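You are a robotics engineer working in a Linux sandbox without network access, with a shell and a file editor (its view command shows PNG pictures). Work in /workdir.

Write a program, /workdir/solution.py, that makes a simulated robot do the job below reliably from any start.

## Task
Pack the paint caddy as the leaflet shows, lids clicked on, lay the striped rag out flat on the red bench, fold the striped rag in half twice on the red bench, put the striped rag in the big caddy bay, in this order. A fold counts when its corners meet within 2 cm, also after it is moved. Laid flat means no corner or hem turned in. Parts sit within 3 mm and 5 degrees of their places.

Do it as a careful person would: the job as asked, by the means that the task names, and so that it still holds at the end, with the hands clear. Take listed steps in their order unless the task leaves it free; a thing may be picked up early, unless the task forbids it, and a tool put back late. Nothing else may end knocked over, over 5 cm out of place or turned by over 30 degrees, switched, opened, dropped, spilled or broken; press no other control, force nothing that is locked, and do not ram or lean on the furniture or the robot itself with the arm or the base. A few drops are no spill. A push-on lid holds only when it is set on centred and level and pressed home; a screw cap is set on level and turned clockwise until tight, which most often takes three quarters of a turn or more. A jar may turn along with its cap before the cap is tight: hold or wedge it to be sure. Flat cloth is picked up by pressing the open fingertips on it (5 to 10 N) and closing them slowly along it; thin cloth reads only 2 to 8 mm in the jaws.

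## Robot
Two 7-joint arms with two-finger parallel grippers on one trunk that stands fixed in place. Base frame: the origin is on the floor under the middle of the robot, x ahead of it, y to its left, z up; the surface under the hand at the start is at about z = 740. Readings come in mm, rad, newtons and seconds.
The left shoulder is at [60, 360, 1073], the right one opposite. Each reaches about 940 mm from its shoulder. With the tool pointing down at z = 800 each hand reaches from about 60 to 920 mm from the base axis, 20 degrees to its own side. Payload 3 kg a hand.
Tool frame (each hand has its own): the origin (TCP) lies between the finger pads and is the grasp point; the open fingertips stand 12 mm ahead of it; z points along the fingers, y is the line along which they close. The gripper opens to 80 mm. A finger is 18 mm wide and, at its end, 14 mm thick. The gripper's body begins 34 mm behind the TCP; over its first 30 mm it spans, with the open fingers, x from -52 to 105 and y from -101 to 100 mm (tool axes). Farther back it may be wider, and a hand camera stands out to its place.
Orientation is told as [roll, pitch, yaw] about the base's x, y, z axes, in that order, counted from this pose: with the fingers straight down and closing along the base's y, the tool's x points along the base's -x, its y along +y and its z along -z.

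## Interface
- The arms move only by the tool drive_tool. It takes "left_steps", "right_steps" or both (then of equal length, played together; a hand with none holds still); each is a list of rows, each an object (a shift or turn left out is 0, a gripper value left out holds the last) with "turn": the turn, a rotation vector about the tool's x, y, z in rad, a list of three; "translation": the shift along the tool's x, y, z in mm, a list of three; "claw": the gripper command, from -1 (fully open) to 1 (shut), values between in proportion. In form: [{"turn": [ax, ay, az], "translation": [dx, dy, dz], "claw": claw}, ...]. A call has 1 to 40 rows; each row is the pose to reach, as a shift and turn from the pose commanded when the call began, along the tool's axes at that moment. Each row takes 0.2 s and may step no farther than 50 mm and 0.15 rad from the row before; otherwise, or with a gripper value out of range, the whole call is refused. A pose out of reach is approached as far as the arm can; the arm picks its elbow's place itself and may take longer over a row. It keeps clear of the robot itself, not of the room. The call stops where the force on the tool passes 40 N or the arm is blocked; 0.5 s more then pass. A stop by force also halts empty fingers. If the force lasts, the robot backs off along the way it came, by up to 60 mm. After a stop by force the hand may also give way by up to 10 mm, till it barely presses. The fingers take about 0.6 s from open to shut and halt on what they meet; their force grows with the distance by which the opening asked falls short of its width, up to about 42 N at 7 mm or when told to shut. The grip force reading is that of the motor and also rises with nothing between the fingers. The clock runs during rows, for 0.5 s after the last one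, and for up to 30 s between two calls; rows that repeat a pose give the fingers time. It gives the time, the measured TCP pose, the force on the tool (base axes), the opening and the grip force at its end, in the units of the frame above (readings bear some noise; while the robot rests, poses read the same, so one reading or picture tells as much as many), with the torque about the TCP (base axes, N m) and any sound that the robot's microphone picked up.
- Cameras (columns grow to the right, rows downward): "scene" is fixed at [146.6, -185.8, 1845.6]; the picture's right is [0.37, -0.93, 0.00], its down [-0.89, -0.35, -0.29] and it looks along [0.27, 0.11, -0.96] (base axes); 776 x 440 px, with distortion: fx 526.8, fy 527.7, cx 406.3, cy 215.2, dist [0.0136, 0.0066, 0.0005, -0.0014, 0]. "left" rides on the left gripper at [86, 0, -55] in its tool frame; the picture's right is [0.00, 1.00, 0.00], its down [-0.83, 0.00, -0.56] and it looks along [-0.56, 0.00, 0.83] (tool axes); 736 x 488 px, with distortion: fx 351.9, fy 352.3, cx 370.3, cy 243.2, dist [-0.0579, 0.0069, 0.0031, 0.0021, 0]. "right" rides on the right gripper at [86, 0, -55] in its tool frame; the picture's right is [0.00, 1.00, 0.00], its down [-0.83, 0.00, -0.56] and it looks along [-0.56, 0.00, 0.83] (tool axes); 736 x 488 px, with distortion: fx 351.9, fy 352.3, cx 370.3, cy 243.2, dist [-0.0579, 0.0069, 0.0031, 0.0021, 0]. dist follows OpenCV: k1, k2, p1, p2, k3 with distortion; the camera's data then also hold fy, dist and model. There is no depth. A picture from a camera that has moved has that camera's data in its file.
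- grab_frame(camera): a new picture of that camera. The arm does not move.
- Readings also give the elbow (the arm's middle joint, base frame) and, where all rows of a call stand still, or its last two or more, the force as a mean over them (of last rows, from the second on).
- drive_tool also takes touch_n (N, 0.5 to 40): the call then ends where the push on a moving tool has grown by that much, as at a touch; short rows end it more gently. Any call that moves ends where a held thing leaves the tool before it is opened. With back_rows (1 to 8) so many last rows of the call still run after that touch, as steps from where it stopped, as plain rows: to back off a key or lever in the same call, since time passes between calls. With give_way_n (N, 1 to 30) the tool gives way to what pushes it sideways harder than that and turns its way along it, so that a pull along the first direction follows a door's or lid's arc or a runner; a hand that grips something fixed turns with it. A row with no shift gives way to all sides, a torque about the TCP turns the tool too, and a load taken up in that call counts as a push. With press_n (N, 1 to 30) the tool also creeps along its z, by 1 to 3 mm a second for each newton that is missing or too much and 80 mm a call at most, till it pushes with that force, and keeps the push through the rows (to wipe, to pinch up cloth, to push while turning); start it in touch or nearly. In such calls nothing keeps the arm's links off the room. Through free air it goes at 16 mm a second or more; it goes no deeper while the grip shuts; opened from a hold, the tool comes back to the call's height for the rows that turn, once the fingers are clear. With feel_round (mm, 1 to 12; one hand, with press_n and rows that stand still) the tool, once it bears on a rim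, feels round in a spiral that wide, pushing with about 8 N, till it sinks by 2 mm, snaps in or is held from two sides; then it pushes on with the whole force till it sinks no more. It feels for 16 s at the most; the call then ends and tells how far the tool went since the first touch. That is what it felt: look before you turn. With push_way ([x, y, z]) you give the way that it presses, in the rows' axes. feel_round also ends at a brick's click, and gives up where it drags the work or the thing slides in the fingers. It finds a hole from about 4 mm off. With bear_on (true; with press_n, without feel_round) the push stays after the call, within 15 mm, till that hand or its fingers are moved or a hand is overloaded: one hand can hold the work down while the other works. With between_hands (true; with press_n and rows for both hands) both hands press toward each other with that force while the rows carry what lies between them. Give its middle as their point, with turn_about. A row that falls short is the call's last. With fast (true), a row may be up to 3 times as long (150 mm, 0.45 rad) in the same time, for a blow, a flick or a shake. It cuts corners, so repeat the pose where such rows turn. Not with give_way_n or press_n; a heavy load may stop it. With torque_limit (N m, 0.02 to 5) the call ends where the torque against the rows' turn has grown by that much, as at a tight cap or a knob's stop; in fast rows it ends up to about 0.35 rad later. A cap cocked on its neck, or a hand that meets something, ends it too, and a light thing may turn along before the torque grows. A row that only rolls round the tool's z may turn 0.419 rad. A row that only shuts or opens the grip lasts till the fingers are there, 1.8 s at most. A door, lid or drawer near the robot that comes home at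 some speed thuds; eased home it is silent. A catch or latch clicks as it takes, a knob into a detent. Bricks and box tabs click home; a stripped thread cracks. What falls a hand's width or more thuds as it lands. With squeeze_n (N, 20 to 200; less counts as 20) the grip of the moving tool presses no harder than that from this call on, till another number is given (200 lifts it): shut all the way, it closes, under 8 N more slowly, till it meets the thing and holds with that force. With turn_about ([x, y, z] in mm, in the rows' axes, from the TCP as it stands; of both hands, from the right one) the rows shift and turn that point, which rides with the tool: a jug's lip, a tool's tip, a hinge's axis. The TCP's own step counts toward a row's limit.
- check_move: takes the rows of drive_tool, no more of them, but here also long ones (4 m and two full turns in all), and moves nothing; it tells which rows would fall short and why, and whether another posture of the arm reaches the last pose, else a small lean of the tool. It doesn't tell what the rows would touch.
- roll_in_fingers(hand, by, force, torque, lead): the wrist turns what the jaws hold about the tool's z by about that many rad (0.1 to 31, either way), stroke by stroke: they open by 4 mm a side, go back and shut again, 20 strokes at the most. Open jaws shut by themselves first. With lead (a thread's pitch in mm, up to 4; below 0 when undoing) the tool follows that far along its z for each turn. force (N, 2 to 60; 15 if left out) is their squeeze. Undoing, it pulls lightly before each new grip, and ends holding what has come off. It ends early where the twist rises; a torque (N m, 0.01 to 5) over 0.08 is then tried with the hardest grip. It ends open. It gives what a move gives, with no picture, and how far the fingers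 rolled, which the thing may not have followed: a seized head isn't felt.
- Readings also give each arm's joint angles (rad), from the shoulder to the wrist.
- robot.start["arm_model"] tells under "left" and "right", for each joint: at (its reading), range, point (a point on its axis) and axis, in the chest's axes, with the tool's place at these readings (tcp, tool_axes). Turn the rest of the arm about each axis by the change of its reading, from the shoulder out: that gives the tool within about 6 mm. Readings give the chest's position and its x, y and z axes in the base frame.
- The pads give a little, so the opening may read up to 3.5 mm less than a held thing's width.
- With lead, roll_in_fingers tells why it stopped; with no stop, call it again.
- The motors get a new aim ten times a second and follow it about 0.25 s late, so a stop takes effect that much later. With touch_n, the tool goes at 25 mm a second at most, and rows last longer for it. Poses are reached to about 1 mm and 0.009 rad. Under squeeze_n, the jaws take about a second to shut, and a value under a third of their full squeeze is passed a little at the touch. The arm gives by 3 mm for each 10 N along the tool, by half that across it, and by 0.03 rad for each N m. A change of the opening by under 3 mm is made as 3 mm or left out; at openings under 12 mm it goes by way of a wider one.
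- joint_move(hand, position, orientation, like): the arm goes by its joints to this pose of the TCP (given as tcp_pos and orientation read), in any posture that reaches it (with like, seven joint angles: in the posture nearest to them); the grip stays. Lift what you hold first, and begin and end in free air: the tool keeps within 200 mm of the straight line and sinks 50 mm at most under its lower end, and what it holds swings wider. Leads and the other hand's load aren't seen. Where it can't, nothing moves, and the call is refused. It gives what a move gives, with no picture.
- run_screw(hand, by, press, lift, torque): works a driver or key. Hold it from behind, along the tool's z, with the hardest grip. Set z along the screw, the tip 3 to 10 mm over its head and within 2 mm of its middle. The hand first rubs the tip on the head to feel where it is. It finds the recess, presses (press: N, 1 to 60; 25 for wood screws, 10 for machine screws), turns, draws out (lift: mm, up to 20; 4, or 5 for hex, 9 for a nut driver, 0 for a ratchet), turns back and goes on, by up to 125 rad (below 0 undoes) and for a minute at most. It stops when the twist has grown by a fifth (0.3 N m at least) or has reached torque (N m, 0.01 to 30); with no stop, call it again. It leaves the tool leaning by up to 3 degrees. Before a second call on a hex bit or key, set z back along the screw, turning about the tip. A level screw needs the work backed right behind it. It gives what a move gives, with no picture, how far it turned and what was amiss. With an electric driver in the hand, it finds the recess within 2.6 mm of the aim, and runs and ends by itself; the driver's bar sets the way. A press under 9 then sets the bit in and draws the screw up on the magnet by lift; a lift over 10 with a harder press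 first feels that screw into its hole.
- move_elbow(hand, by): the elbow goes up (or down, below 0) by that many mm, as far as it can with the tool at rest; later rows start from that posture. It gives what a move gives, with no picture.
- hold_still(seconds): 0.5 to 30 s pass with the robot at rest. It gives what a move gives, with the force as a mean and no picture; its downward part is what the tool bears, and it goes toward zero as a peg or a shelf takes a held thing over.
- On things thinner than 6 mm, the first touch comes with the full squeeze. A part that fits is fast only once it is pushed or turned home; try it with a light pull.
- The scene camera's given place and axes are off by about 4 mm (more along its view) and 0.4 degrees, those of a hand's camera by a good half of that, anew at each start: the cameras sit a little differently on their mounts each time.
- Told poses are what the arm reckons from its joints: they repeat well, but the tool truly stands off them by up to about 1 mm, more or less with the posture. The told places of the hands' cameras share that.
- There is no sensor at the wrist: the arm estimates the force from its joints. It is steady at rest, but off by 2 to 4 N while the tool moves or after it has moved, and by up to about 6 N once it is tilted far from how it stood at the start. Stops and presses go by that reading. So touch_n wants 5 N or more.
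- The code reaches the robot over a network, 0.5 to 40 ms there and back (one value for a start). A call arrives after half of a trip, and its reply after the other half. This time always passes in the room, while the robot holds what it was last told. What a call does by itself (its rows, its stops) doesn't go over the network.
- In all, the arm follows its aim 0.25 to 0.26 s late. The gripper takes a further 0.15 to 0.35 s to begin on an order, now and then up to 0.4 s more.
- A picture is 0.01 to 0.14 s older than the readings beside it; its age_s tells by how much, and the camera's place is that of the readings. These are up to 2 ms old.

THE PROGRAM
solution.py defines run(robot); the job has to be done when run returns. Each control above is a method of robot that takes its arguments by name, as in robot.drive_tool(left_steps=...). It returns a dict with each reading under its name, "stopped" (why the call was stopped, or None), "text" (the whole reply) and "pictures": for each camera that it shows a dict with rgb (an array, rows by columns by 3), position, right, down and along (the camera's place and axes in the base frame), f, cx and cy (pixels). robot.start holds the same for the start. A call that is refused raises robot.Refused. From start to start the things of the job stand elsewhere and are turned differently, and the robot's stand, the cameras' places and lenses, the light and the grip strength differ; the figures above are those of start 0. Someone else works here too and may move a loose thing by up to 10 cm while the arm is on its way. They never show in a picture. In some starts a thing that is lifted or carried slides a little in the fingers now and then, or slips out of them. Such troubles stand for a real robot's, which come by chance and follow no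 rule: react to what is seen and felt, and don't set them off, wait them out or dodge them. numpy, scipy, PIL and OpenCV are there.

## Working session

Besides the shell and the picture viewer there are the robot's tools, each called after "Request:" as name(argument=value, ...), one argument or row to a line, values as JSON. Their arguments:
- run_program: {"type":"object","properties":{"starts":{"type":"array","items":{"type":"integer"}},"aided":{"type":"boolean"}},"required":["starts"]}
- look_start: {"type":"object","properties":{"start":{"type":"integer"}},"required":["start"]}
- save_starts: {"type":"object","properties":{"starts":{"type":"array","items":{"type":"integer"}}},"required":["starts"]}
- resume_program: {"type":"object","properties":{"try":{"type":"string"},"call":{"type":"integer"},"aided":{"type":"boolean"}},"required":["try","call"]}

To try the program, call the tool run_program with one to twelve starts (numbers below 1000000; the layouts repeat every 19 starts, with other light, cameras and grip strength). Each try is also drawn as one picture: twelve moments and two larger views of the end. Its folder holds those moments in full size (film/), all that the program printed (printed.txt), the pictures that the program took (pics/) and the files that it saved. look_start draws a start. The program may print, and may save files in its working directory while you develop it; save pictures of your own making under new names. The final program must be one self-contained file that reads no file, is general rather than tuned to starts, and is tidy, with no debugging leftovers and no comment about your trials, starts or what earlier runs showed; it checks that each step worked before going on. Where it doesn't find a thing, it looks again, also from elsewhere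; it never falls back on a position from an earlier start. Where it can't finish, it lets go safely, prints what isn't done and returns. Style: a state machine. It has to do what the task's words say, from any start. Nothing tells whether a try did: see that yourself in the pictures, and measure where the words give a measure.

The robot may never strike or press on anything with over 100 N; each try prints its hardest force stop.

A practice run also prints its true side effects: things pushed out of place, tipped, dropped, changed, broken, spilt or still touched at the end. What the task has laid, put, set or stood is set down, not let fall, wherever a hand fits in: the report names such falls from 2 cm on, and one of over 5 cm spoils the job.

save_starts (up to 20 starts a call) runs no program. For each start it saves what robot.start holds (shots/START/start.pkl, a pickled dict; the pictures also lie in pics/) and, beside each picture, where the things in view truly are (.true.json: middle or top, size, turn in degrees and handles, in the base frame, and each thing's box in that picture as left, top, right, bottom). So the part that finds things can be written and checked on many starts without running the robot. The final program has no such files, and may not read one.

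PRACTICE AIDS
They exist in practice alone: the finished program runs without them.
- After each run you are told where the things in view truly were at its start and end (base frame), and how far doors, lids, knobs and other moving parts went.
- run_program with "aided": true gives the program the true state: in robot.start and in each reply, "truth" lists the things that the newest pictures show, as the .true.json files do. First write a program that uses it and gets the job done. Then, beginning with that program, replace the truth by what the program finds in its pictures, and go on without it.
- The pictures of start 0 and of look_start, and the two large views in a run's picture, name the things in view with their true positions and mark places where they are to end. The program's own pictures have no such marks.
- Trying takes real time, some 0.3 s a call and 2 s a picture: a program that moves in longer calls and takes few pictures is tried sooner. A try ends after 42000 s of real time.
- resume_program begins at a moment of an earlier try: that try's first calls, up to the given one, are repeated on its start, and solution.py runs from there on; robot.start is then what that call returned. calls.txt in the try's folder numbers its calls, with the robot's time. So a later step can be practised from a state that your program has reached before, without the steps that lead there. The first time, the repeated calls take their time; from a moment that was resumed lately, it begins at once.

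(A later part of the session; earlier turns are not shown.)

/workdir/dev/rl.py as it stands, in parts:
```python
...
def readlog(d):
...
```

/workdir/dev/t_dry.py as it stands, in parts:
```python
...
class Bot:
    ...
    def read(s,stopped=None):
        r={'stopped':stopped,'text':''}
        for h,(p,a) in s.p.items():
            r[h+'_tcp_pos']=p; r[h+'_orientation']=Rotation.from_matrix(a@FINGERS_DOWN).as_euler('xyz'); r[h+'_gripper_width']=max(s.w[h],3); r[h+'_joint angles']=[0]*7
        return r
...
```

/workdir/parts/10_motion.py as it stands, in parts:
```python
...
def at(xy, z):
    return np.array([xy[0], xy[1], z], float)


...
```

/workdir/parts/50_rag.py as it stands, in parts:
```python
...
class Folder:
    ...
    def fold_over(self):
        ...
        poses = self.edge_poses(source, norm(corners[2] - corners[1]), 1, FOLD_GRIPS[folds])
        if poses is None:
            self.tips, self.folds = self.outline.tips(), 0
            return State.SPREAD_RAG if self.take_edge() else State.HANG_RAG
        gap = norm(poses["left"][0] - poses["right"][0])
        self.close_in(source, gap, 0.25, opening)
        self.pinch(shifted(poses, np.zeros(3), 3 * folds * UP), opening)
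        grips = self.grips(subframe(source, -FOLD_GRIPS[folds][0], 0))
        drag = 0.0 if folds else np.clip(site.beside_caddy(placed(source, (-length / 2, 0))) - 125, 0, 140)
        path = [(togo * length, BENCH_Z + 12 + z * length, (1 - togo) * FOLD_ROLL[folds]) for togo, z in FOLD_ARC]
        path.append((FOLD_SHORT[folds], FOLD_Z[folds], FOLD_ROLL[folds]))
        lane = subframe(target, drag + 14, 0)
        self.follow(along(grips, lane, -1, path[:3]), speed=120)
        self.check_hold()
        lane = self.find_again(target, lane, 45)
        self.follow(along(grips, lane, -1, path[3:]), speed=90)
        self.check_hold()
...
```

```bash
cd /workdir && sed -n 1,300p parts/40_pack.py
```

```text
# ---------------------------------------------------------------- packing the caddy

PARTS = [(kind, paint) for kind in SIZES for paint in PAINTS] + [("brush", None)]
GRIP_POINT = {"pot": np.array([0, 0, 16.0]), "lid": np.array([0, 0, 6.5]), "brush": np.array([-22, 0, 7.5])}
GRIP_WIDTH = {"pot": 52.0, "lid": 58.0, "brush": 16.0}
OPEN_WIDTH = {"pot": JAW, "lid": JAW, "brush": 44.0}
LEANS = (0.0, 0.1, -0.1, 0.2, -0.2, 0.3, -0.3, 0.4, -0.4, 0.5)
SPIRAL = [(0, 0), (0, 0), (1.8, 0), (-1.8, 0), (0, 1.8), (0, -1.8), (3.5, 0), (-3.5, 0)]


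def title(name):
    return " ".join(word for word in name[::-1] if word)


def tool_for(load, middle, yaw, axis=UP):
    """The tool's pose that brings a held thing's middle to a place, and its axis to a direction."""
    axes = attitude(yaw)
    now = axes @ load.axes[:, 2]
    axes = turned(unit(np.cross(now, axis)) * math.acos(np.clip(now @ axis, -1, 1))) @ axes
    return middle - axes @ load.middle, axes


def on_its_side(kind, paint, middle, yaw):
    return Thing(kind, paint, middle, turned(UP * yaw) @ turned([0, math.pi / 2, 0]))


class Packer:
    """The states that put pots, lids and brush into the caddy, in the leaflet's order."""

    def __init__(self, site):
        self.site, self.arms = site, site.arms
        self.name = self.hand = self.load = None
        self.surveys = 0
        self.doubtful = set()
        self.tried = []

    # -- finding things

    def spot(self, views, name, middle, reach):
        """A thing that stands as it should, near this place in some pictures."""
        kind, paint = name
        if kind == "brush":
            z = self.site.ground(middle) if reach < 200 else BENCH_Z
            pose, score = find_pattern(views, BRUSH_PATTERN, z + 14, middle, reach)
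            return Thing(kind, paint, at(pose, z + 8), turned(UP * pose[2])) if score > 0.45 else None
        best, top, z = None, 0.5 if kind == "pot" else 0.62, BENCH_Z + 0.7 * SIZES[kind][1]
        for view, xy in [(view, xy) for view in views for xy in paint_spots(view, paint, z, middle, reach)]:
            if not self.site.on_bench(xy, -10) or best and norm(best.middle[:2] - xy) < 25:
                continue
            fits, ground = {}, self.site.ground(xy)
            for shape, (_, height) in SIZES.items():
                guess = view.onto(view.project(at(xy, z)), ground + 0.7 * height)[0]
                guess = Thing(shape, paint, at(guess, ground + height / 2))
                whole = [v for v in views if v is view or (v.classes_at(guess.outline()) != HIDDEN).mean() > 0.9]
                likeness = Likeness(whole, guess, 66, 2.0)
                thing, score = likeness.fit(guess, shifts(8, *LEVEL), 4)
                fits[shape] = score / len(whole), likeness.quality(thing), thing
            score, quality, thing = fits[kind]
            if score >= max(fit[0] for fit in fits.values()) and quality > top:
                best, top = thing, quality
        return best

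    def hide_packed(self, view):
        for name in self.site.packed:
            view.hide(self.site.goal(name).outline())
        for x, _ in HOLES.values():
            view.hide(placed(self.site.caddy, [at(xy, CADDY_TOP) for xy in patch(x - 25, x + 25, -48, -26, 2, 2)]))
        return view

    def survey(self):
        site = self.site
        views = site.overview(self.surveys) + site.overview(self.surveys + 1)
        self.surveys += 2
        if not site.find_furniture(views):
            raise Setback("the bench, the caddy or the leaflet is not to be seen")
        wanted = [name for name in PARTS if name not in site.packed]
        site.things = {name: thing for name in wanted if (thing := self.spot(views, name, site.bench, 700))}
        self.doubtful |= set(wanted) - set(site.things)
        site.map_bench(views)
        if "right" not in site.mounts:
            site.calibrate_camera("right")
        return State.CHOOSE

    def choose(self):
        site = self.site
        left = [name for name in PARTS if name not in site.packed]
        if not left:
            return State.CHECK_CADDY
        step = [name for name in left if name[0] == left[0][0]]

        def order(name):
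            if name in self.doubtful:
                return -1.0
            if 0.0 not in self.leans_at_goal(name):
                return 0.0
            return norm(site.things[name].middle - SHOULDER["right"])

        self.name = min(step, key=order)
        return State.SEARCH if self.name in self.doubtful else State.PICK

    def search(self):
        """Find a thing that was dropped or lost from sight, however it lies."""
        site, (kind, paint) = self.site, self.name
        views = [self.hide_packed(view) for view in site.overview(self.surveys)]
        self.surveys += 1
        others = [thing for name, thing in site.things.items() if name != self.name and name not in self.doubtful]
        seeds = []
        for view in views:
            for thing in others:
                view.hide(thing.outline())
            if kind == "brush":
                pose, score = find_pattern([view], BRUSH_PATTERN, BENCH_Z + 28, site.bench, 700)
                seeds.append((score, pose[:2]))
                continue
            for xy in paint_spots(view, paint, BENCH_Z + 28, site.bench, 700):
                disc = Grid(xy, 32, 2.0).level(BENCH_Z + 28)
                if site.on_bench(xy, -5):
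                    seeds.append((np.mean(view.classes_at(disc) == PAINTS[paint]), xy))
        for _, xy in sorted(seeds, key=lambda seed: -seed[0])[:2]:
            hand = min(HANDS, key=lambda h: abs(stretch(h, at(xy, BENCH_Z)) - 380))
            outward = bearing(xy - SHOULDER[hand][:2])
            views = [self.hide_packed(site.look_at(hand, at(xy, BENCH_Z + 28), 290, attitude(outward, pitch, roll)))
                     for pitch, roll in ((0.75, 0.5), (0.75, -0.5), (0.05, 0.0))]
            for view in views:
                for thing in others:
                    view.hide(thing.outline())
            thing = self.brush_as_it_lies(views, xy) if kind == "brush" else self.round_as_it_lies(views, xy)
            if thing:
                site.things[self.name] = thing
                self.doubtful.discard(self.name)
                goal = site.goal(self.name)
                if kind == "brush" and self.in_slot(thing):
                    return State.TRIM_BRUSH
                if kind == "pot" and norm(thing.middle - goal.middle) < 4 and thing.tilt < 0.1:
                    return self.packed()
                return State.PICK
        raise Setback(f"the {title(self.name)} is not to be seen")

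    def round_as_it_lies(self, views, xy):
        kind, paint = self.name
        (radius, height), ground = SIZES[kind], self.site.ground(xy)
        standing = Thing(kind, paint, at(xy, ground + height / 2))
        guesses = [standing] + [on_its_side(kind, paint, at(xy, ground + radius), k * math.pi / 4) for k in range(8)]
        if kind == "pot":
            guesses.append(standing.moved(np.zeros(3), [math.pi, 0, 0]))
        likeness = Likeness(views, standing, 85, 2.5)
        thing, _ = max((likeness.fit(guess, shifts(12, *np.eye(3)) + turns(0.3, *np.eye(3)), 3) for guess in guesses),
                       key=lambda fit: fit[1])
        likeness = Likeness(views, thing, 56, 1.2)
        thing, _ = likeness.fit(thing, shifts(3, *np.eye(3)) + turns(0.08, *np.eye(3)), 3)
        if likeness.quality(thing) < 0.55:
            return None
        axis = thing.axes[:, 2] * (-1 if kind == "lid" and thing.axes[2, 2] < 0 else 1)
        tilt = math.acos(np.clip(axis[2], -1, 1))
        resting = round(tilt / (math.pi / 2)) * math.pi / 2
        tilt = resting if abs(tilt - resting) < 0.15 else tilt
        return Thing(kind, paint, thing.middle, turned(UP * bearing(axis)) @ turned([0, tilt, 0]))

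    @staticmethod
    def brush_as_it_lies(views, xy):
        def score(change):
            trial = thing.moved(change[:3], change[3:])
            return sum(weight * table[view.classes_at(trial.middle + np.column_stack(
                [points, np.full(len(points), 6.0)]) @ trial.axes.T)].mean()
                       for view in views for points, table, weight in BRUSH_PATTERN)

        (pose, _), z = max(((find_pattern(views, BRUSH_PATTERN, z + 6, xy, 60), z)
                            for z in BENCH_Z + np.arange(8, 90, 12)), key=lambda found: found[0][1])
        thing = Thing("brush", None, at(pose, z), turned(UP * pose[2]))
        change, top = climb(score, np.zeros(6), shifts(6, *np.eye(3)) + turns(0.12, UP, thing.axes[:, 1]), 4)
        whole = len(views) * sum(weight for _, _, weight in BRUSH_PATTERN)
        return thing.moved(change[:3], change[3:]) if top > 0.45 * whole else None

    def in_slot(self, brush):
        goal = self.site.goal(brush.name)
        off = (brush.middle - goal.middle) @ goal.axes
        return abs(off[1]) < 9 and abs(off[2]) < 6 and brush.axes[:, 0] @ goal.axes[:, 0] > 0.985

    # -- planning grips

    def leans_at_goal(self, name):
        """The leans of the right hand with which it can put a thing in its place."""
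        goal = self.site.goal(name)
        place = goal.middle + goal.axes @ GRIP_POINT[name[0]]
        leans = [lean for lean in LEANS if all(
            in_reach("right", place + UP * rise, attitude(self.site.caddy[2], lean)) for rise in (0, 40, 90))]
        return [lean for lean in leans if abs(lean - leans[0]) < 0.11]

    def best_grip(self, hand, thing, leans, spare=0.0):
        """The clearest pose in which a hand can take a thing, leaning by one of these angles."""
        points = self.site.obstacles(thing.name)
        points = np.vstack([points[np.linalg.norm((points - thing.middle)[:, :2], axis=1) < 260], np.zeros(3)])
        opening, best, top = OPEN_WIDTH[thing.kind], None, -np.inf
        spins = (0.0,) if thing.kind == "brush" else np.arange(32) * math.pi / 16
        for lean in leans:
            for spin in spins:
                axes = thing.axes @ attitude(spin, lean)
                place = thing.middle + thing.axes @ (GRIP_POINT[thing.kind] * (abs(lean) < 1))
                rise = self.site.ground(thing.middle) + 2 - lowest_of_hand(place, axes, opening)
                if thing.middle[2] > self.site.ground(thing.middle) and rise > 0:
                    place = place + UP * rise
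                if axes[2, 2] > -0.45 or rise > 9 and thing.middle[2] > self.site.ground(thing.middle):
                    continue
                if not (in_reach(hand, place, axes, spare) and in_reach(hand, place + 90 * UP, axes)):
                    continue
                room = clearance(place, axes, opening, points)
                merit = min(room, 12) - 30 * abs(lean) - 3 * abs(angles(hand, place, axes)[0][0])
                merit -= 8 * sum(h == hand and norm(p - place) < 25 and norm(turn_between(a, axes)) < 0.4
                                 for h, p, a in self.tried)
                if merit > top and (room > 0 or thing.tilt < 0.7 or abs(lean) > 1):
                    best, top = (place, axes), merit
        return best

    def plan(self, thing):
        """Which hand takes a thing and how, and whether it can go straight to its place from there."""
        failures = sum(hand == "right" and norm(place - thing.middle) < 45 for hand, place, _ in self.tried)
        nearer = sorted(HANDS, key=lambda hand: stretch(hand, thing.middle))
        if thing.tilt < 0.7 and thing.middle[1] < 260 and (failures < 2 or nearer[0] == "right"):
            grip = self.best_grip("right", thing, self.leans_at_goal(thing.name), 15)
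            if grip:
                return "right", grip, True
        reverse = Thing(thing.kind, thing.paint, thing.middle - 44 * thing.axes[:, 0], thing.axes @ turned(UP * math.pi))
        ways = [(thing, LEANS), (thing, (-0.55, -0.65)), (thing, (-1.57, -1.3, -1.1, -2.1, -2.5, -2.6))]
        for shape, leans in [(thing, LEANS), (reverse, LEANS)] if thing.kind == "brush" else ways:
            for hand in nearer:
                grip = self.best_grip(hand, shape, leans)
                if grip and (grip[1][2, 2] < -0.9 or self.arms.allows(hand, self.site.way(hand, *grip))):
                    return hand, grip, False
        raise Setback(f"the {title(thing.name)} is out of reach")

    # -- taking and carrying

    def pick(self):
        site, arms, name = self.site, self.arms, self.name
        kind = name[0]
        for _ in range(5):
            thing = site.things[name]
            hand, (place, axes), direct = self.plan(thing)
            rise = thing.outline()[:, 2].max() + 16 + TIP - place[2] + (45 if kind == "brush" else 0)
            self.tried.append((hand, place, axes))
            site.go(hand, place + UP * rise, axes, opening=OPEN_WIDTH[kind])
            seen = self.see_again(hand, thing)
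            if seen is None:
                self.tried.pop()
                self.look_around(hand, thing)
                continue
            site.things[name] = seen
            turn = seen.axes @ thing.axes.T
            place, axes = seen.middle + turn @ (place - thing.middle), turn @ axes
            arms.move(hand, at(place, seen.outline()[:, 2].max() + 4 + TIP), axes)
            if arms.move(hand, place, touch_n=9) and arms.place(hand)[2] > place[2] + 4:
                raise Setback(f"the fingers met something on their way to the {title(name)}")
            if not self.between_fingers(hand, seen):
                self.look_around(hand, seen)
                continue
            arms.jaws([hand], [GRIP_WIDTH[kind] + 4, max(GRIP_WIDTH[kind] - 10, 0)])
            self.hand, self.load = hand, seen.held(*arms.pose(hand))
            self.load.middle[1] -= (self.load.middle + self.load.axes @ GRIP_POINT[kind])[1]
            self.check_grip()
            self.tried.pop()
            del site.things[name]
            return {"pot": State.SEAT_POT, "lid": State.FIT_LID, "brush": State.LAY_BRUSH}[kind] if direct else State.SET_DOWN
        raise Setback(f"the {title(name)} was not where it had been seen")

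    def see_again(self, hand, thing):
        """The thing as a close picture shows it, if it still lies about where it did."""
        view = self.site.look(hand)
        if thing.kind == "brush":
            z, yaw = thing.middle[2], bearing(thing.axes[:, 0])
            pose, score = match_pattern([view], BRUSH_PATTERN, z + 6, thing.middle, 12,
                                        yaw + np.radians(np.arange(-5, 5.1, 0.5)), 1.0)
            if thing.tilt > 0.06:
                return thing if score > 0.2 else None
            pose, _, agreement = fit_edges(view, pose, BRUSH_EDGES + [0, 0, z, 0, 0])
            seen = Thing("brush", None, at(pose, z), turned(UP * pose[2]))
            return seen if score > 0.45 and agreement > 0.6 and norm(seen.middle - thing.middle) < 11 else None
        likeness = Likeness([view], thing, 62, 1.6)
        seen, _ = likeness.fit(thing, shifts(4, *LEVEL), 2)
        seen, agreement = seen.snapped(view, shifts(1, *LEVEL))
        sure = likeness.quality(seen) > 0.45 and agreement > 0.35
        return seen if sure and norm(seen.middle - thing.middle) < 14 else None

    def between_fingers(self, hand, thing):
        view = self.site.look(hand)
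        if thing.kind == "brush":
            handle = thing.middle + np.outer(np.linspace(-70, -10, 12), thing.axes[:, 0]) + 5 * UP
            ferrule = view.classes_at(thing.middle + np.outer([29, 32, 35], thing.axes[:, 0]) + 7 * UP)
            return (view.classes_at(handle) == RED).mean() > 0.4 or (ferrule == WHITE).any() or fit_edges(
                view, np.array([*thing.middle[:2], bearing(thing.axes[:, 0])]),
                BRUSH_EDGES + [0, 0, thing.middle[2], 0, 0])[1][1] > 10
        seen, agreement = thing.snapped(view, shifts(1, *LEVEL))
        return agreement > 0.3 and norm(seen.middle - thing.middle) < 4.5

    def look_around(self, hand, thing):
        """Rise and look for a thing that is no longer where it was."""
        outward = bearing(thing.middle - SHOULDER[hand])
        view = self.site.look_at(hand, thing.middle + at(40 * heading(outward), 0), 370, attitude(outward, 0.2))
        seen = self.spot([self.hide_packed(view)], thing.name, thing.middle, 150)
```

```bash
cd /workdir && sed -n 300,570p parts/40_pack.py; cat dev/t_dry.py; cat dev/lib.py dev/spy.py dev/tail.py
```

```text
        seen = self.spot([self.hide_packed(view)], thing.name, thing.middle, 150)
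        if seen is None:
            raise Setback(f"the {title(thing.name)} is no longer where it was")
        self.site.things[thing.name] = seen

    def holding(self):
        return self.load is not None and -5 < self.arms.width(self.hand) - GRIP_WIDTH[self.load.kind] < 5

    def check_grip(self):
        if not self.holding():
            raise Setback(f"the {title(self.name)} is not in the fingers")

    def see_load(self, view):
        """Note from a picture how a pot or lid sits in the fingers; it may have slid."""
        self.check_grip()
        place, axes = self.arms.pose(self.hand)
        thing = self.load.carried(place, axes)
        if thing.kind == "brush":
            return thing
        freedoms = shifts(1, *axes.T) + turns(0.02, axes[:, 1])
        seen, agreement = thing.snapped(view, freedoms)
        if agreement < 0.7:
            steps = shifts(4, axes[:, 0], axes[:, 2], view.axes[2]) + turns(0.1, axes[:, 1])
            rough, _ = Likeness([view], thing, 62, 1.5).fit(thing, steps, 3)
            guesses = [rough] + [thing.moved(*np.split(sign * 1.5 * step, 2)) for step in steps for sign in (-1, 1)]
            seen, agreement = max([(seen, agreement)] + [guess.snapped(view, freedoms) for guess in guesses],
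                                  key=lambda fit: fit[1])
        level, level_agreement = thing.snapped(view, shifts(1, *LEVEL))
        if level_agreement > agreement - 0.08:
            seen, agreement = level, level_agreement
        if agreement > 0.45:
            self.load = seen.held(place, axes)
        return self.load.carried(place, axes)

    def release(self, rise):
        place = self.arms.aim[self.hand][0]
        self.arms.jaws([self.hand], [min(self.arms.width(self.hand) + (8 if self.name[0] == "brush" else 20), JAW)])
        self.load = None
        self.arms.move(self.hand, place + UP * rise)

    def resting_poses(self):
        """Free places on the bench, the best first, where the held thing can be put for its next grip."""
        site, hand, load = self.site, self.hand, self.load
        grid, kind = site.grid, load.kind
        free = site.bare.copy()
        if hand == "left":
            seen = site.look("right").classes_at(grid.level(BENCH_Z))
            in_sight = ndimage.distance_transform_edt(ndimage.binary_closing(np.isin(seen, BARE))) * grid.cell
        else:
            in_sight = np.zeros(free.shape)
        for thing in site.things.values():
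            free[tuple(np.round((thing.outline()[:, :2] - grid.origin) / grid.cell).astype(int).T)] = False
        room = ndimage.distance_transform_edt(free & (site.beside_caddy(grid.xy) > 6)) * grid.cell
        spans = {h: stretch(h, grid.level(BENCH_Z + 20)) for h in HANDS}
        merit = np.minimum(room, 140 if kind == "brush" else 77) + 0.4 * np.minimum(in_sight, 40) - 0.05 * abs(spans["right"] - 450)
        for _, place, _ in self.tried:
            merit -= 30 * (np.linalg.norm(grid.xy - place[:2], axis=2) < 50)
        merit[(room < 42) | (spans[hand] > WRIST_FAR + 30) | (site.beside_leaflet(grid.xy) < 110)] = -np.inf
        upright = load.axes[2, 2] < -0.7
        while merit.max() > -np.inf:
            xy = grid.xy[np.unravel_index(merit.argmax(), merit.shape)]
            merit[np.linalg.norm(grid.xy - xy, axis=2) < 25] = -np.inf
            for yaw in (0.0, -0.6, 0.6, -1.2, 1.2, -1.8, 1.8, -2.4, 2.4, 3.1):
                if upright:
                    height = BRUSH_THICK if kind == "brush" else SIZES[kind][1]
                    place, axes = tool_for(load, at(xy, BENCH_Z + height / 2), yaw)
                else:
                    axis = unit(at(attitude(yaw) @ load.axes[:, 2], 0))
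                    place, axes = tool_for(load, at(xy, BENCH_Z + SIZES[kind][0]), yaw, axis)
                thing = load.carried(place, axes)
                if not (in_reach(hand, place, axes, 10) and in_reach(hand, place + 90 * UP, axes)
                        and grid.read(room, thing.outline()).min() > 10
                        and clearance(place, axes, OPEN_WIDTH[kind], site.obstacles()) > 6):
                    continue
                if upright:
                    if xy[1] < 250 and self.best_grip("right", thing, self.leans_at_goal(thing.name), 25):
                        yield place, axes
                    if kind != "brush":
                        break
                elif any(stretch(h, thing.middle) < 520 and thing.axes[:2, 2] @ unit(xy - SHOULDER[h][:2]) > 0.85
                         and self.best_grip(h, thing, (-0.55,), 25) for h in HANDS):
                    yield place, axes

    def set_down(self):
        """Put the held thing on the bench, where it can be gripped as its place in the caddy needs."""
        site, arms, hand = self.site, self.arms, self.hand
        for place, axes in self.resting_poses():
            self.tried.append((hand, place, axes))
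            aim = self.load.carried(place, axes)
            site.go(hand, place + 22 * UP, axes, self.load)
            self.see_load(site.look(hand))
            place, axes = tool_for(self.load, aim.middle, bearing(axes[:, 1]) - math.pi / 2, aim.axes[:, 2])
            if norm(turn_between(axes, arms.aim[hand][1])) > 0.03:
                arms.move(hand, place + 15 * UP, axes)
            touched = arms.move(hand, at(arms.aim[hand][0], place[2] - 12), speed=15, touch_n=6)
            if touched and arms.place(hand)[2] < place[2] + min(5 * len(self.tried), 14):
                self.tried.pop()
                site.things[self.name] = aim
                self.release(aim.outline()[:, 2].max() + 15 + TIP - arms.place(hand)[2])
                return State.PICK
            raise Setback(f"the {title(self.name)} did not come to rest on the bench")
        raise Setback(f"there is no room to set the {title(self.name)} down")

    # -- putting things in their places

    def bring_over(self, rise, offset=(0, 0)):
        """Hold the thing this high over its place, as a close picture shows both; gives the pose that seats it."""
        site, arms = self.site, self.arms

        def seat():
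            goal = site.goal(self.name)
            skew = bearing(FINGERS_DOWN @ self.load.axes[:, 0]) if self.name[0] == "brush" else 0.0
            return tool_for(self.load, goal.middle + goal.axes @ at(offset, 0), site.caddy[2] - skew)

        unmoved = False
        for _ in range(4):
            place, axes = seat()
            if norm((place - arms.aim["right"][0])[:2]) > 8:
                site.go("right", place + UP * rise, axes, self.load)
            else:
                arms.travel({"right": [(at(arms.aim["right"][0], place[2] + rise), axes), (place + UP * rise, axes)]})
            view = site.look("right")
            if site.confirm_caddy(view, self.see_load(view)) or unmoved:
                return seat()
            unmoved = self.find_caddy_again() < 2.5
        raise Setback("the caddy is not where it had been seen")

    def find_caddy_again(self):
        """Rise over the big bay to see the whole caddy; tells how far it has moved."""
        site, before = self.site, self.site.caddy
        place = at(placed(before, (-20, 70)), BENCH_Z + 330)
        place[0] = np.clip(place[0] + 40, 450, 640)
        self.arms.travel({"right": self.arms.route("right", place, self.arms.aim["right"][1], BENCH_Z + 170)})
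        view = site.look("right")
        if self.load:
            view.hide(self.load.carried(*self.arms.pose("right")).outline())
        for name in site.packed:
            view.hide(site.goal(name).outline())
        pose, score = find_pattern([view], CADDY_PATTERN, CADDY_TOP, before, 160)
        if score < 0.3:
            raise Setback("the caddy is not to be seen")
        pose = fit_edges(view, pose, CADDY_EDGES)[0]
        moved = norm((pose - before) * (1, 1, 150))
        if moved > 2.5:
            site.caddy = pose
        return moved

    def lower(self, place, axes, start, touch):
        """Line up over a pose and go down till something is felt; tells how far above the pose that was."""
        arms = self.arms
        for height in (start + 2, start):
            here, aim = arms.place("right"), arms.aim["right"][0]
            if height > start or norm((place - here)[:2]) > 0.7:
                arms.move("right", at(aim + place - here, place[2] + height), axes)
        arms.move("right", at(arms.aim["right"][0], place[2] - 8), touch_n=touch)
        self.check_grip()
        return arms.place("right")[2] - place[2]

    def seat_pot(self):
        for attempt, offset in enumerate(SPIRAL):
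            if attempt == 2:
                self.find_caddy_again()
            place, axes = self.bring_over(44, offset)
            if self.lower(place, axes, 35, 8) < 6:
                self.release(60)
                if not self.is_in_place(self.site.look("right"), self.name):
                    self.doubtful.add(self.name)
                    raise Setback(f"the {title(self.name)} does not show in its hole")
                return self.packed()
        raise Setback(f"the {title(self.name)} does not go into its hole")

    def fit_lid(self):
        arms = self.arms
        arms.heard = ""
        for attempt, offset in enumerate(SPIRAL):
            if attempt == 2:
                self.find_caddy_again()
            place, axes = self.bring_over(24, offset)
            above = self.lower(place, axes, 16, 6)
            if above < -6:
                raise Setback(f"there is no pot under the {title(self.name)}")
            for force in (16, 30) if above < 6.5 else ():
                if not self.clicked():
                    arms.jaws(["right"], [None] * 3, press_n=force)
            if self.clicked():
                state = self.packed()
                self.release(40)
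                return state
        raise Setback(f"the {title(self.name)} does not click on")

    def clicked(self):
        return "snap" in self.arms.heard or "click" in self.arms.heard

    def lay_brush(self):
        """The fingers are wider than the slot, so they let go with their tips at its rim."""
        place, axes = self.bring_over(38)
        rim = CADDY_TOP + 0.5 - lowest_of_hand(place, axes, GRIP_WIDTH["brush"])
        self.lower(place + UP * (rim + 8), axes, 2, 6)
        self.release(50)
        return State.TRIM_BRUSH

    def trim_brush(self):
        """Measure how the brush lies in its slot, and slide it to its place under a fingertip."""
        site, arms = self.site, self.arms
        site.things.pop(self.name, None)
        self.doubtful.add(self.name)
        for _ in range(6):
            goal = site.goal(self.name)
            view = site.look_at("right", goal.middle + goal.axes @ (25, 15, 0), 270, attitude(site.caddy[2], 0.5))
            if not site.confirm_caddy(view):
                self.find_caddy_again()
                continue
            pose, score = match_pattern([view], BRUSH_PATTERN, goal.middle[2] + 6, goal.middle, 36,
                                        site.caddy[2] + np.radians(np.arange(-8, 8.1, 0.5)), 1.0)
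            pose, _, agreement = fit_edges(view, pose, BRUSH_EDGES + [0, 0, goal.middle[2], 0, 0])
            off, skew = within(site.caddy, pose[:2]) - SLOT_MIDDLE, wrap(pose[2] - site.caddy[2])
            if score < 0.6 or agreement < 0.4 or abs(off[1]) > 9:
                raise Setback("the brush does not lie in its slot")
            if norm(off) < 1.9 and abs(skew) < math.radians(2.5):
                return self.packed()
            lengthwise = abs(off[0]) > max(abs(off[1]), 40 * abs(skew))
            spot = 42.0 if lengthwise or abs(off[1] + 42 * skew) > 0.6 * abs(off[1] - 68 * skew) else -68.0
            shift = goal.axes @ ((-off[0], 0, 0) if lengthwise else (0, -off[1] - spot * skew, 0))
            axes = attitude(site.caddy[2], self.leans_at_goal(("lid", "green" if spot < 0 else "yellow"))[0])
            place = at(placed(pose, (spot, 0)), CADDY_TOP) - TIP * axes[:, 2]
            site.go("right", place + 14 * UP, axes, opening=0)
            arms.move("right", place - 8 * UP, touch_n=5)
            arms.move("right", arms.aim["right"][0] + shift + 0.4 * unit(shift), speed=10, press_n=5)
            arms.move("right", arms.aim["right"][0] + 50 * UP)
        raise Setback("the brush does not come to its place")

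    def is_in_place(self, view, name):
        goal = self.site.goal(name)
        seen, agreement = goal.snapped(view, shifts(1, *LEVEL), CADDY_TOP + 2)
        return agreement > 0.35 and norm(seen.middle - goal.middle) < 3.5

    def packed(self):
        self.site.packed.add(self.name)
        self.site.things.pop(self.name, None)
        self.doubtful.discard(self.name)
        self.tried.clear()
        return State.CHOOSE

    def check_caddy(self):
        site = self.site
        view = site.look_at("right", at(placed(site.caddy, (30, -60)), CADDY_TOP), 340, attitude(site.caddy[2], 0.45))
        if not site.confirm_caddy(view):
            raise Setback("the caddy has moved")
        amiss = {("lid", paint) for paint in PAINTS if not self.is_in_place(view, ("lid", paint))}
        if amiss:
            raise Setback("not seen in place: " + ", ".join(map(title, amiss)))
        return State.READ_RAG

    def recover(self):
        """After a setback: put down what is still held, else rise clear and look at everything anew."""
        if self.holding():
            self.arms.move(self.hand, self.arms.aim[self.hand][0] + 25 * UP)
            return State.SET_DOWN
        if self.load is not None:
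            self.doubtful.add(self.name)
            self.load = None
        self.site.retreat()
        return State.SURVEY

    def let_go(self):
        """Lower what is still held till it rests on something, and open the fingers."""
        if self.holding():
            self.arms.move(self.hand, at(self.arms.aim[self.hand][0], BENCH_Z), touch_n=6)
            self.release(70)
from lib import *
import traceback
def layout(s):
    T={}
    for f in glob.glob(f'/workdir/shots/{s}/pics/*.true.json'):
        j=json.load(open(f)); j=j if isinstance(j,list) else j.get('things',j)
        T.update({t['name']:t for t in j})
    return T
class Bot:
    class Refused(Exception): pass
    def __init__(s):
        s.p={h:PARKING[h] for h in HANDS}; s.w={h:80 for h in HANDS}; s.start=s.read(); s.t=0; s.worst={}; s.state=''
    def read(s,stopped=None):
        r={'stopped':stopped,'text':''}
        for h,(p,a) in s.p.items():
            r[h+'_tcp_pos']=p; r[h+'_orientation']=Rotation.from_matrix(a@FINGERS_DOWN).as_euler('xyz'); r[h+'_gripper_width']=max(s.w[h],3); r[h+'_joint angles']=[0]*7
        return r
    def drive_tool(s,**kw):
        for h in HANDS:
            p,a=s.p[h]
            for st in kw.get(h+'_steps',[]):
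                q,b=p+a@st['translation'],a@turned(st['turn'])
                assert norm(q-s.p[h][0])<=50 and norm(turn_between(b,s.p[h][1]))<=.15
                s.p[h]=q,b
                if 'claw' in st: s.w[h]=(1-st['claw'])*40
                for k,v in (('far',stretch(h,q,b)-700),('near',235-stretch(h,q,b)),('twist',100*(abs(angles(h,q,b)[1])-2.7)),('hit',-clearance(q,b,s.w[h],s.obs))):
                    if v>0: s.worst[s.state,h,k]=max(s.worst.get((s.state,h,k),0),round(v))
        s.t+=.5+.2*len(kw.get('left_steps') or kw['right_steps'])
        return s.read('the force on the tool' if kw.get('touch_n')==5 else None)
def poly(site,pts,stripe=0.0):
    g=Grid(site.bench,640,2.0); m=cv2.fillPoly(np.zeros(g.xy.shape[:2],np.uint8),[((np.array(pts)-g.origin)/2)[:,::-1].round().astype(np.int32)],1)>0
    return Outline(g,m,(g.xy@heading(stripe+math.pi/2))%48<8,m|~m)
def dry(s,verbose=False):
    T=layout(s); b=Bot(); site=Workplace(b); f=Folder(site)
    xy=lambda t:np.array(t.get('centre',t.get('top')))[:2]
    cad=xy(next(t for n,t in T.items() if n=='paint caddy')); site.caddy=at(cad,0); site.bench=at(cad+(155,275),0)
    lf=T.get('leaflet'); site.leaflet=at(xy(lf)-(97,0),0) if lf else site.bench+(30,-200,0)
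    site.packed=set(PARTS); site.mounts={h:np.zeros(6) for h in HANDS}; b.obs=site.obstacles()
    rag=T['striped rag']; c=np.array(rag['own_corners'])[:,:2]; f.spot=np.array(rag['centre'][:2])
    site.look=lambda h:None; site.find_caddy_from_above=lambda:site.look_at("right", at(placed(site.caddy, BAY_MIDDLE + (50, 0)), CADDY_FLOOR), 330, attitude(site.caddy[2], 0.5))
    cur=[poly(site,[c[2],c[2]-(280,0),c[2]-(300,60),c[2]-(280,120),c[2]-(40,140),c[2]-(0,90)])]; lanes=[]
    def see(hand,spot,distance):
        site.look_at(hand,at(spot+(0.2*distance,0),740),distance,attitude(0,.5))
        f.outline=cur[0]; return cur[0]
    f.see=see; dr=f.drape; chir=(-1)**(s//19+s)*CH
    def drape(frame,ways,path,size,*a,**k):
        l=dr(frame,ways,path,size,*a,**k); lanes.append(((l-site.caddy)*(1,1,57.3)).round().astype(int).tolist())
        way=-np.sign(within(l,f.spot)[0]); lanes[-1].append(int(way))
        if path is TRAIL_PATH: cur[0]=poly(site,placed(l,[(0,0),(-240,90),(-480,0),(-240,-90)]),l[2]+chir*.6); lanes.pop()
        elif path is SPAN_PATH: cur[0]=poly(site,placed(l,[(0,255),(-way*230,105) if LONG else (-way*100,100),(-way*170,0),(-way*230,-105),(0,-255)]),l[2]+math.pi/2+(way*.6 if LONG else -way*.5)); lanes.pop()
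        else: d,e=size[0]-28,size[1]/2; cur[0]=poly(site,placed(l,[(way*18,e),(-way*d,e),(-way*d,-e),(way*18,-e)]))
        return l
    f.drape=drape
    def fa(frame,l,reach):
        d,e=((218,146),(148,109))[f.folds]; cur[0]=poly(site,placed(l,[(0,e),(d,e),(d,-e),(0,-e)])); return l
    f.find_again=fa; f.fold_once=f.fold_twice=f.fold_over; tu=f.turn_rag
    def turn():
        r=tu(); cur[0]=poly(site,placed(at(f.spot,f.yaw),QUADRANTS*(74,109))); return r
    f.turn_rag=turn
    st=State.READ_RAG; n=0
    try:
        while st is not State.CHECK_BAY and n<16:
            b.state=st.name; n+=1; st=getattr(f,st.name.lower())()
    except Setback as e: print('  SETBACK',b.state,e)
    print(LONG,s,site.bench[:2],n,round(b.t),str(lanes).replace(' ',''),' '.join(f'{k[0][:7]}/{k[1][0]}/{k[2]}={v}' for k,v in b.worst.items()))
import lib; lib.print=lambda *a:None; lib.match_pattern=lambda v,p,z,m,*a:(m,1)
for LONG,CH in eval(os.environ.get("K","((1,1),(1,-1),(0,1))")):
    for s in map(int,sys.argv[1:] or range(19)): dry(s)
import sys,time,collections,functools; sys.path.insert(0,'/workdir/dev')
from rl import *; from mont import mont
for _f in sorted(glob.glob('/workdir/parts/*.py')): exec(compile(open(_f).read(),_f,'exec'))
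np.set_printoptions(precision=2,suppress=True,linewidth=200)
PAL=np.array([(0,0,0),(90,90,150),(0,0,255),(120,170,200),(255,255,255),(0,128,255),(0,255,255),(255,80,0),(0,200,0),(90,90,90)],np.uint8)
@functools.cache
def gains_of(d,c):
    f=sorted(p for p in glob.glob(f'{d}/*_{c}.png') if not os.path.basename(p).startswith('000'))[0]
    return white_balance(cv2.imread(f)[:,:,::-1])
def V(l,m=np.zeros(6)):
    c=l['kw']['camera']; pic=getpic(l)
    v=View(pic,l[c+'_gripper_width'],m[c] if isinstance(m,dict) else m,gains_of(os.path.dirname(l['png']),c)); v.rgb=pic['rgb']; return v
def both(v): return [v.rgb[::-1,::-1,::-1],PAL[v.classes][::-1,::-1]]
class Fake: pass
def fake_site(l):
    r=Fake(); r.start=l; return Workplace(r)

import pickle as _pk, time as _tm
class Spy:
    def __init__(s, robot):
        s._r = robot; s.start = robot.start; s.Refused = robot.Refused; s.n = 0; s.log = []; s.truth = {}; s.t0=_tm.time()
        s._note(robot.start)
    def _note(s, r):
        for t in r.get('truth') or []: s.truth[t['name']] = t
    def __getattr__(s, name):
        def call(**kw):
            t = _tm.time()
            try: r = getattr(s._r, name)(**kw)
            except s.Refused as e:
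                print('  REFUSED', name, e); raise
            s.n += 1; s._note(r)
            d = {k: v for k, v in r.items() if k != 'pictures'}
            d['call'] = name; d['kw'] = kw; d['n'] = s.n
            d['cams'] = {c: {k: v for k, v in p.items() if k != 'rgb'} for c, p in (r.get('pictures') or {}).items()}
            with open('log.pkl', 'ab') as f: _pk.dump(d, f)
            if name in ('drive_tool', 'joint_move', 'hold_still', 'move_elbow'):
                hs = [h for h in ('left', 'right') if h + '_steps' in kw or kw.get('hand') == h] or ['left', 'right']
                known = ('time', 'left_', 'right_', 'chest', 'left joints', 'right joints')
                extra = [l for l in r['text'].split('\n') if not l.startswith(known)]
                o = {k: v for k, v in kw.items() if not k.endswith('_steps')}
                print(f"  #{s.n} t={r['time']} r={_tm.time()-t:.1f}", *[f"{h[0].upper()}{len(kw.get(h+'_steps',[]))} {r[h+'_tcp_pos']} o{r[h+'_orientation']} F{r[h+'_contact_force']} w{r[h+'_gripper_width']}" for h in hs], o or '', extra or '')
            elif name == 'grab_frame': print(f"  #{s.n} pic {kw['camera']}")
            else: print(f"  #{s.n} {name} {r['text'][:200]}")
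            return r
        return call

_run = run
def run(robot):
    spy = Spy(robot)
    try: _run(spy)
    except Exception:
        import traceback; print('CRASH', ' | '.join(l.strip()[:110] for l in traceback.format_exc().splitlines() if l.strip(' ~^'))[-700:])
    print('real', round(_tm.time() - spy.t0)); print(' ' * 3000)
```

```bash
cd /workdir && sed -i 's/- 125, 0, 140)/- 125, 0, 280)/' parts/50_rag.py && cd dev && time K="((1,1),(1,-1))" python3 t_dry.py 0 5 6 8 11 13
```

```text
1 0 [570. -75.] 13 166 [[-35,625,-6,-1]] SPREAD_/l/near=13 READ_RA/l/near=11 FOLD_TW/l/near=11
1 5 [720. -25.] 13 165 [[145,545,-6,1]] SPREAD_/r/far=12 READ_RA/r/far=8
1 6 [670.  75.] 13 164 [[-105,535,-6,-1]] FOLD_TW/l/near=8
  SETBACK SPREAD_RAG there is no room for the rag on the bench
1 8 [770.  75.] 4 56 [] 
1 11 [620. -75.] 13 167 [[195,605,-6,1]] 
  SETBACK SPREAD_RAG there is no room for the rag on the bench
1 13 [720.  75.] 4 55 [] 
1 0 [570. -75.] 13 166 [[265,605,-6,1]] 
1 5 [720. -25.] 13 165 [[-115,565,-6,-1]] 
1 6 [670.  75.] 13 164 [[155,505,-6,1]] SPREAD_/r/far=9 READ_RA/r/far=9 FOLD_TW/l/near=1
  SETBACK SPREAD_RAG there is no room for the rag on the bench
1 8 [770.  75.] 4 56 [] 
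1 11 [620. -75.] 13 165 [[-85,615,-6,-1]] SPREAD_/l/near=17 READ_RA/l/near=14 FOLD_TW/l/near=6
  SETBACK SPREAD_RAG there is no room for the rag on the bench
1 13 [720.  75.] 4 55 [] 
real	1m23.297s
user	1m14.268s
sys	0m8.775s
```

```bash
cd /workdir && ls runs | tail -30 && cat dev/rl.py dev/mksite.py && cd dev && python3 - <<'E'
from lib import *
seen={}
for d in sorted(glob.glob('/workdir/runs/*_start*')):
    s=int(d.split('start')[-1].split('_')[0])%19
    if s in seen or not os.path.exists(d+'/log.pkl'): continue
    T={}
    for l in readlog(d)[:30]:
        for t in l.get('truth') or []: T.setdefault(t['name'],t)
    if 'leaflet' in T and 'paint caddy' in T:
        seen[s]=1
        c=np.array(T['paint caddy'].get('centre',T['paint caddy'].get('top')))[:2]; lf=T['leaflet']
        print(s,c,np.array(lf.get('centre',lf.get('top')))[:2]-c+(-97,210),lf.get('turn'),T['paint caddy'].get('turn'))
E
```

```text
019_start9
020_start9
021_start9
022_start9
023_start38
023_start39
023_start40
023_start41
023_start43
023_start45
023_start46
023_start50
023_start51
023_start54
023_start55
023_start56
024_start39
025_start46
026_start26
026_start27
026_start29
026_start30
026_start32
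026_start33
026_start42
026_start43
026_start44
026_start47
026_start53
026_start54
import pickle,glob,os,sys,json,cv2,numpy as np
def readlog(d):
    L=[]
    with open(d+'/log.pkl','rb') as f:
        while True:
            try: L.append(pickle.load(f))
            except EOFError: break
    prev={}; known={}
    for l in L[::-1]: known.update({t['name']:t for t in l.get('truth') or []})
    for l in L:
        l['fresh']=[t['name'] for t in l.get('truth') or []]
        known.update({t['name']:t for t in l.get('truth') or []}); l['truth']=list(known.values())
    for l in L:
        if 'left_tcp_pos' in l: prev={k:v for k,v in l.items() if k.startswith(('left_','right_','time'))}
        else: l.update(prev)
    pics=sorted([p for p in glob.glob(d+'/pics/*.png') if not os.path.basename(p).startswith('000')],key=lambda p:int(os.path.basename(p).split('_')[0]))
    G=[l for l in L if l['call']=='grab_frame']
    for l,p in zip(G,pics[len(pics)-len(G):] if len(pics)>=len(G) else pics): l['png']=p
    return L
def getpic(l):
    c=l['kw']['camera']; d=dict(l['cams'][c]); d['rgb']=np.ascontiguousarray(cv2.imread(l['png'])[:,:,::-1]); return d
def tagged(d):
    tags=[l[4:].strip() for l in open(d+'/printed.txt') if l.startswith('PIC')]
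    return list(zip(tags,[l for l in readlog(d) if l['call']=='grab_frame']))
def tr(l,n):
    return next((t for t in l.get('truth') or [] if t['name']==n),None)
def states(d):
    """pictures with the state they were taken in"""
    import re
    st={}; cur=''
    for line in open(d+'/printed.txt'):
        if line.startswith('=='): cur=line[3:].strip()
        m=re.match(r'\s+#(\d+) ',line)
        if m: st[int(m.group(1))]=cur
    return [(st.get(l['n'],''),l) for l in readlog(d) if l['call']=='grab_frame']
from lib import *
def mksite(d):
    f=d+'/site.pkl'
    S=states(d)
    site=fake_site(S[0][1]); site.packed=set(PARTS)
    if not os.path.exists(f):
        site.find_furniture([V(l) for _,l in S[:4]])
        cal=lambda ls,c:max((calibrate([V(l) for l in ls],c,dp) for dp in range(-12,13,6)),key=lambda r:r[2])
        r=cal([l for _,l in S[4:7]],site.caddy)
        R=[l for s,l in S if s.startswith('READ_RAG')]
        t=tr(R[0],'paint caddy'); c=np.array([*t['centre'][:2],r[1][2]]) if 'centre' in t else np.array([*t['top'][:2],r[1][2]])
        q=cal(R[:3],c)
        print(d,'agree',r[2],q[2],r[0],q[0],q[1],t)
        pickle.dump(dict(bench=site.bench,leaflet=site.leaflet,caddy=q[1],mounts={'right':r[0],'left':q[0]}),open(f,'wb'))
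    site.__dict__.update(pickle.load(open(f,'rb')))
    return site,S
def code(d):
    s,_=mksite(d); a=lambda v:f'np.array({np.round(v,5).tolist()})'
    return f"""
def dev_site(robot):
    robot.start = robot.hold_still(seconds=0.5); site = Workplace(robot); site.packed = set(PARTS)
    site.bench, site.caddy, site.leaflet = {a(s.bench)}, {a(s.caddy)}, {a(s.leaflet)}
    site.mounts = dict(right={a(s.mounts['right'])}, left={a(s.mounts['left'])})
    site.gains = dict(right={a(gains_of(d+'/pics','right'))}, left={a(gains_of(d+'/pics','left'))})
    return site
"""
if __name__=='__main__':
    if len(sys.argv)==2: open('/workdir/dev/site.py.txt','w').write(code(sys.argv[1]))
    else:
        for d in sys.argv[1:]: mksite(d)
0 [ 415. -350.] [262. 235.] None None
2 [ 465. -250.] [234. 220.] None None
9 [ 515. -350.] [166. 132.] None None
12 [ 515. -400.] [240. 297.] None None
15 [ 615. -200.] [223. 160.] None None
16 [ 565. -400.] [223. 215.] None None
3 [ 515. -350.] [233. 207.] None None
4 [ 565. -350.] [188. 229.] None None
5 [ 565. -300.] [259. 282.] None None
6 [ 515. -200.] [191. 151.] None None
1 [ 465. -300.] [232. 177.] None None
7 [ 565. -250.] [245. 240.] None None
8 [ 615. -200.] [241. 248.] None None
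13 [ 565. -200.] [216. 140.] None None
17 [ 565. -300.] [205. 259.] None None
18 [ 465. -300.] [246. 254.] None None
10 [ 465. -300.] [193. 166.] None None
11 [ 465. -350.] [244. 255.] None None
14 [ 515. -350.] [228. 175.] None None
```

```bash
cd /workdir/dev && python3 - <<'E'
s=open('t_dry.py').read()
s=s.replace("lf=T.get('leaflet'); site.leaflet=at(xy(lf)-(97,0),0) if lf else site.bench+(30,-200,0)","site.leaflet=at(cad+LF[s%19]-(0,210),0)")
s=s.replace("class Bot:","LF=[(262,235),(232,177),(234,220),(233,207),(188,229),(259,282),(191,151),(245,240),(241,248),(166,132),(193,166),(244,255),(240,297),(216,140),(228,175),(223,160),(223,215),(205,259),(246,254)]\nclass Bot:")
open('t_dry.py','w').write(s)
E
(K="((1,1),)" python3 t_dry.py > /tmp/a.txt & K="((1,-1),)" python3 t_dry.py > /tmp/b.txt; wait; cat /tmp/a.txt /tmp/b.txt)
```

```text
1 0 [570. -75.] 13 166 [[-35,625,-6,-1]] SPREAD_/l/near=13 READ_RA/l/near=11 FOLD_TW/l/near=11
1 1 [620. -25.] 13 166 [[195,575,-6,1]] 
1 2 [620.  25.] 13 165 [[-95,615,-6,-1]] FOLD_TW/l/near=50
1 3 [670. -75.] 13 166 [[165,595,-6,1]] 
1 4 [720. -75.] 13 165 [[-115,615,-6,-1]] 
1 5 [720. -25.] 13 165 [[145,545,-6,1]] SPREAD_/r/far=12 READ_RA/r/far=8
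1 6 [670.  75.] 13 164 [[-105,535,-6,-1]] FOLD_TW/l/near=8
1 7 [720.  25.] 13 165 [[145,525,-6,1]] SPREAD_/r/far=27 READ_RA/r/far=22
1 8 [770.  75.] 13 164 [[-145,465,-6,-1]] FOLD_ON/r/far=11
1 9 [670. -75.] 13 165 [[165,595,-6,1]] 
1 10 [620. -25.] 13 165 [[-75,605,-6,-1]] FOLD_TW/l/near=14
1 11 [620. -75.] 13 167 [[195,605,-6,1]] 
1 12 [ 670. -125.] 13 165 [[-95,625,-6,-1]] 
1 13 [720.  75.] 13 164 [[145,445,-6,1]] SPREAD_/r/far=12 READ_RA/r/far=11 FOLD_ON/r/far=3
1 14 [670. -75.] 13 164 [[-95,615,-6,-1]] 
1 15 [770.  75.] 13 165 [[115,455,-6,1]] SPREAD_/r/far=34 READ_RA/r/far=30 FOLD_ON/r/far=12
1 16 [ 720. -125.] 13 165 [[-135,625,0,-1]] SPREAD_/l/near=7 READ_RA/l/near=2
1 17 [720. -25.] 13 165 [[135,565,-6,1]] SPREAD_/r/far=13 READ_RA/r/far=12
1 18 [620. -25.] 13 165 [[-95,625,-6,-1]] FOLD_TW/l/near=40
1 0 [570. -75.] 13 166 [[265,605,-6,1]] 
1 1 [620. -25.] 13 165 [[-75,605,-6,-1]] FOLD_TW/l/near=14
1 2 [620.  25.] 13 165 [[175,585,-6,1]] SPREAD_/r/far=3 READ_RA/r/far=1 FOLD_TW/l/near=32
1 3 [670. -75.] 13 165 [[-95,615,-6,-1]] 
1 4 [720. -75.] 13 166 [[145,605,-6,1]] SPREAD_/r/far=17 READ_RA/r/far=16
1 5 [720. -25.] 13 165 [[-115,565,-6,-1]] 
1 6 [670.  75.] 13 164 [[155,505,-6,1]] SPREAD_/r/far=9 READ_RA/r/far=9 FOLD_TW/l/near=1
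1 7 [720.  25.] 13 164 [[-115,525,-6,-1]] 
1 8 [770.  75.] 13 165 [[115,455,-6,1]] SPREAD_/r/far=34 READ_RA/r/far=30 FOLD_ON/r/far=12
1 9 [670. -75.] 13 164 [[-95,615,-6,-1]] 
1 10 [620. -25.] 13 166 [[195,575,-6,1]] 
1 11 [620. -75.] 13 165 [[-85,615,-6,-1]] SPREAD_/l/near=17 READ_RA/l/near=14 FOLD_TW/l/near=6
1 12 [ 670. -125.] 13 166 [[155,615,-6,1]] 
1 13 [720.  75.] 13 164 [[-105,465,-6,-1]] FOLD_ON/r/far=6
1 14 [670. -75.] 13 165 [[165,595,-6,1]] 
1 15 [770.  75.] 13 164 [[-145,465,-6,-1]] FOLD_ON/r/far=11
1 16 [ 720. -125.] 13 165 [[125,645,0,1]] SPREAD_/r/far=17 READ_RA/r/far=8
1 17 [720. -25.] 13 165 [[-115,575,-6,-1]] 
1 18 [620. -25.] 13 167 [[165,595,-6,1]] FOLD_TW/l/near=31
```

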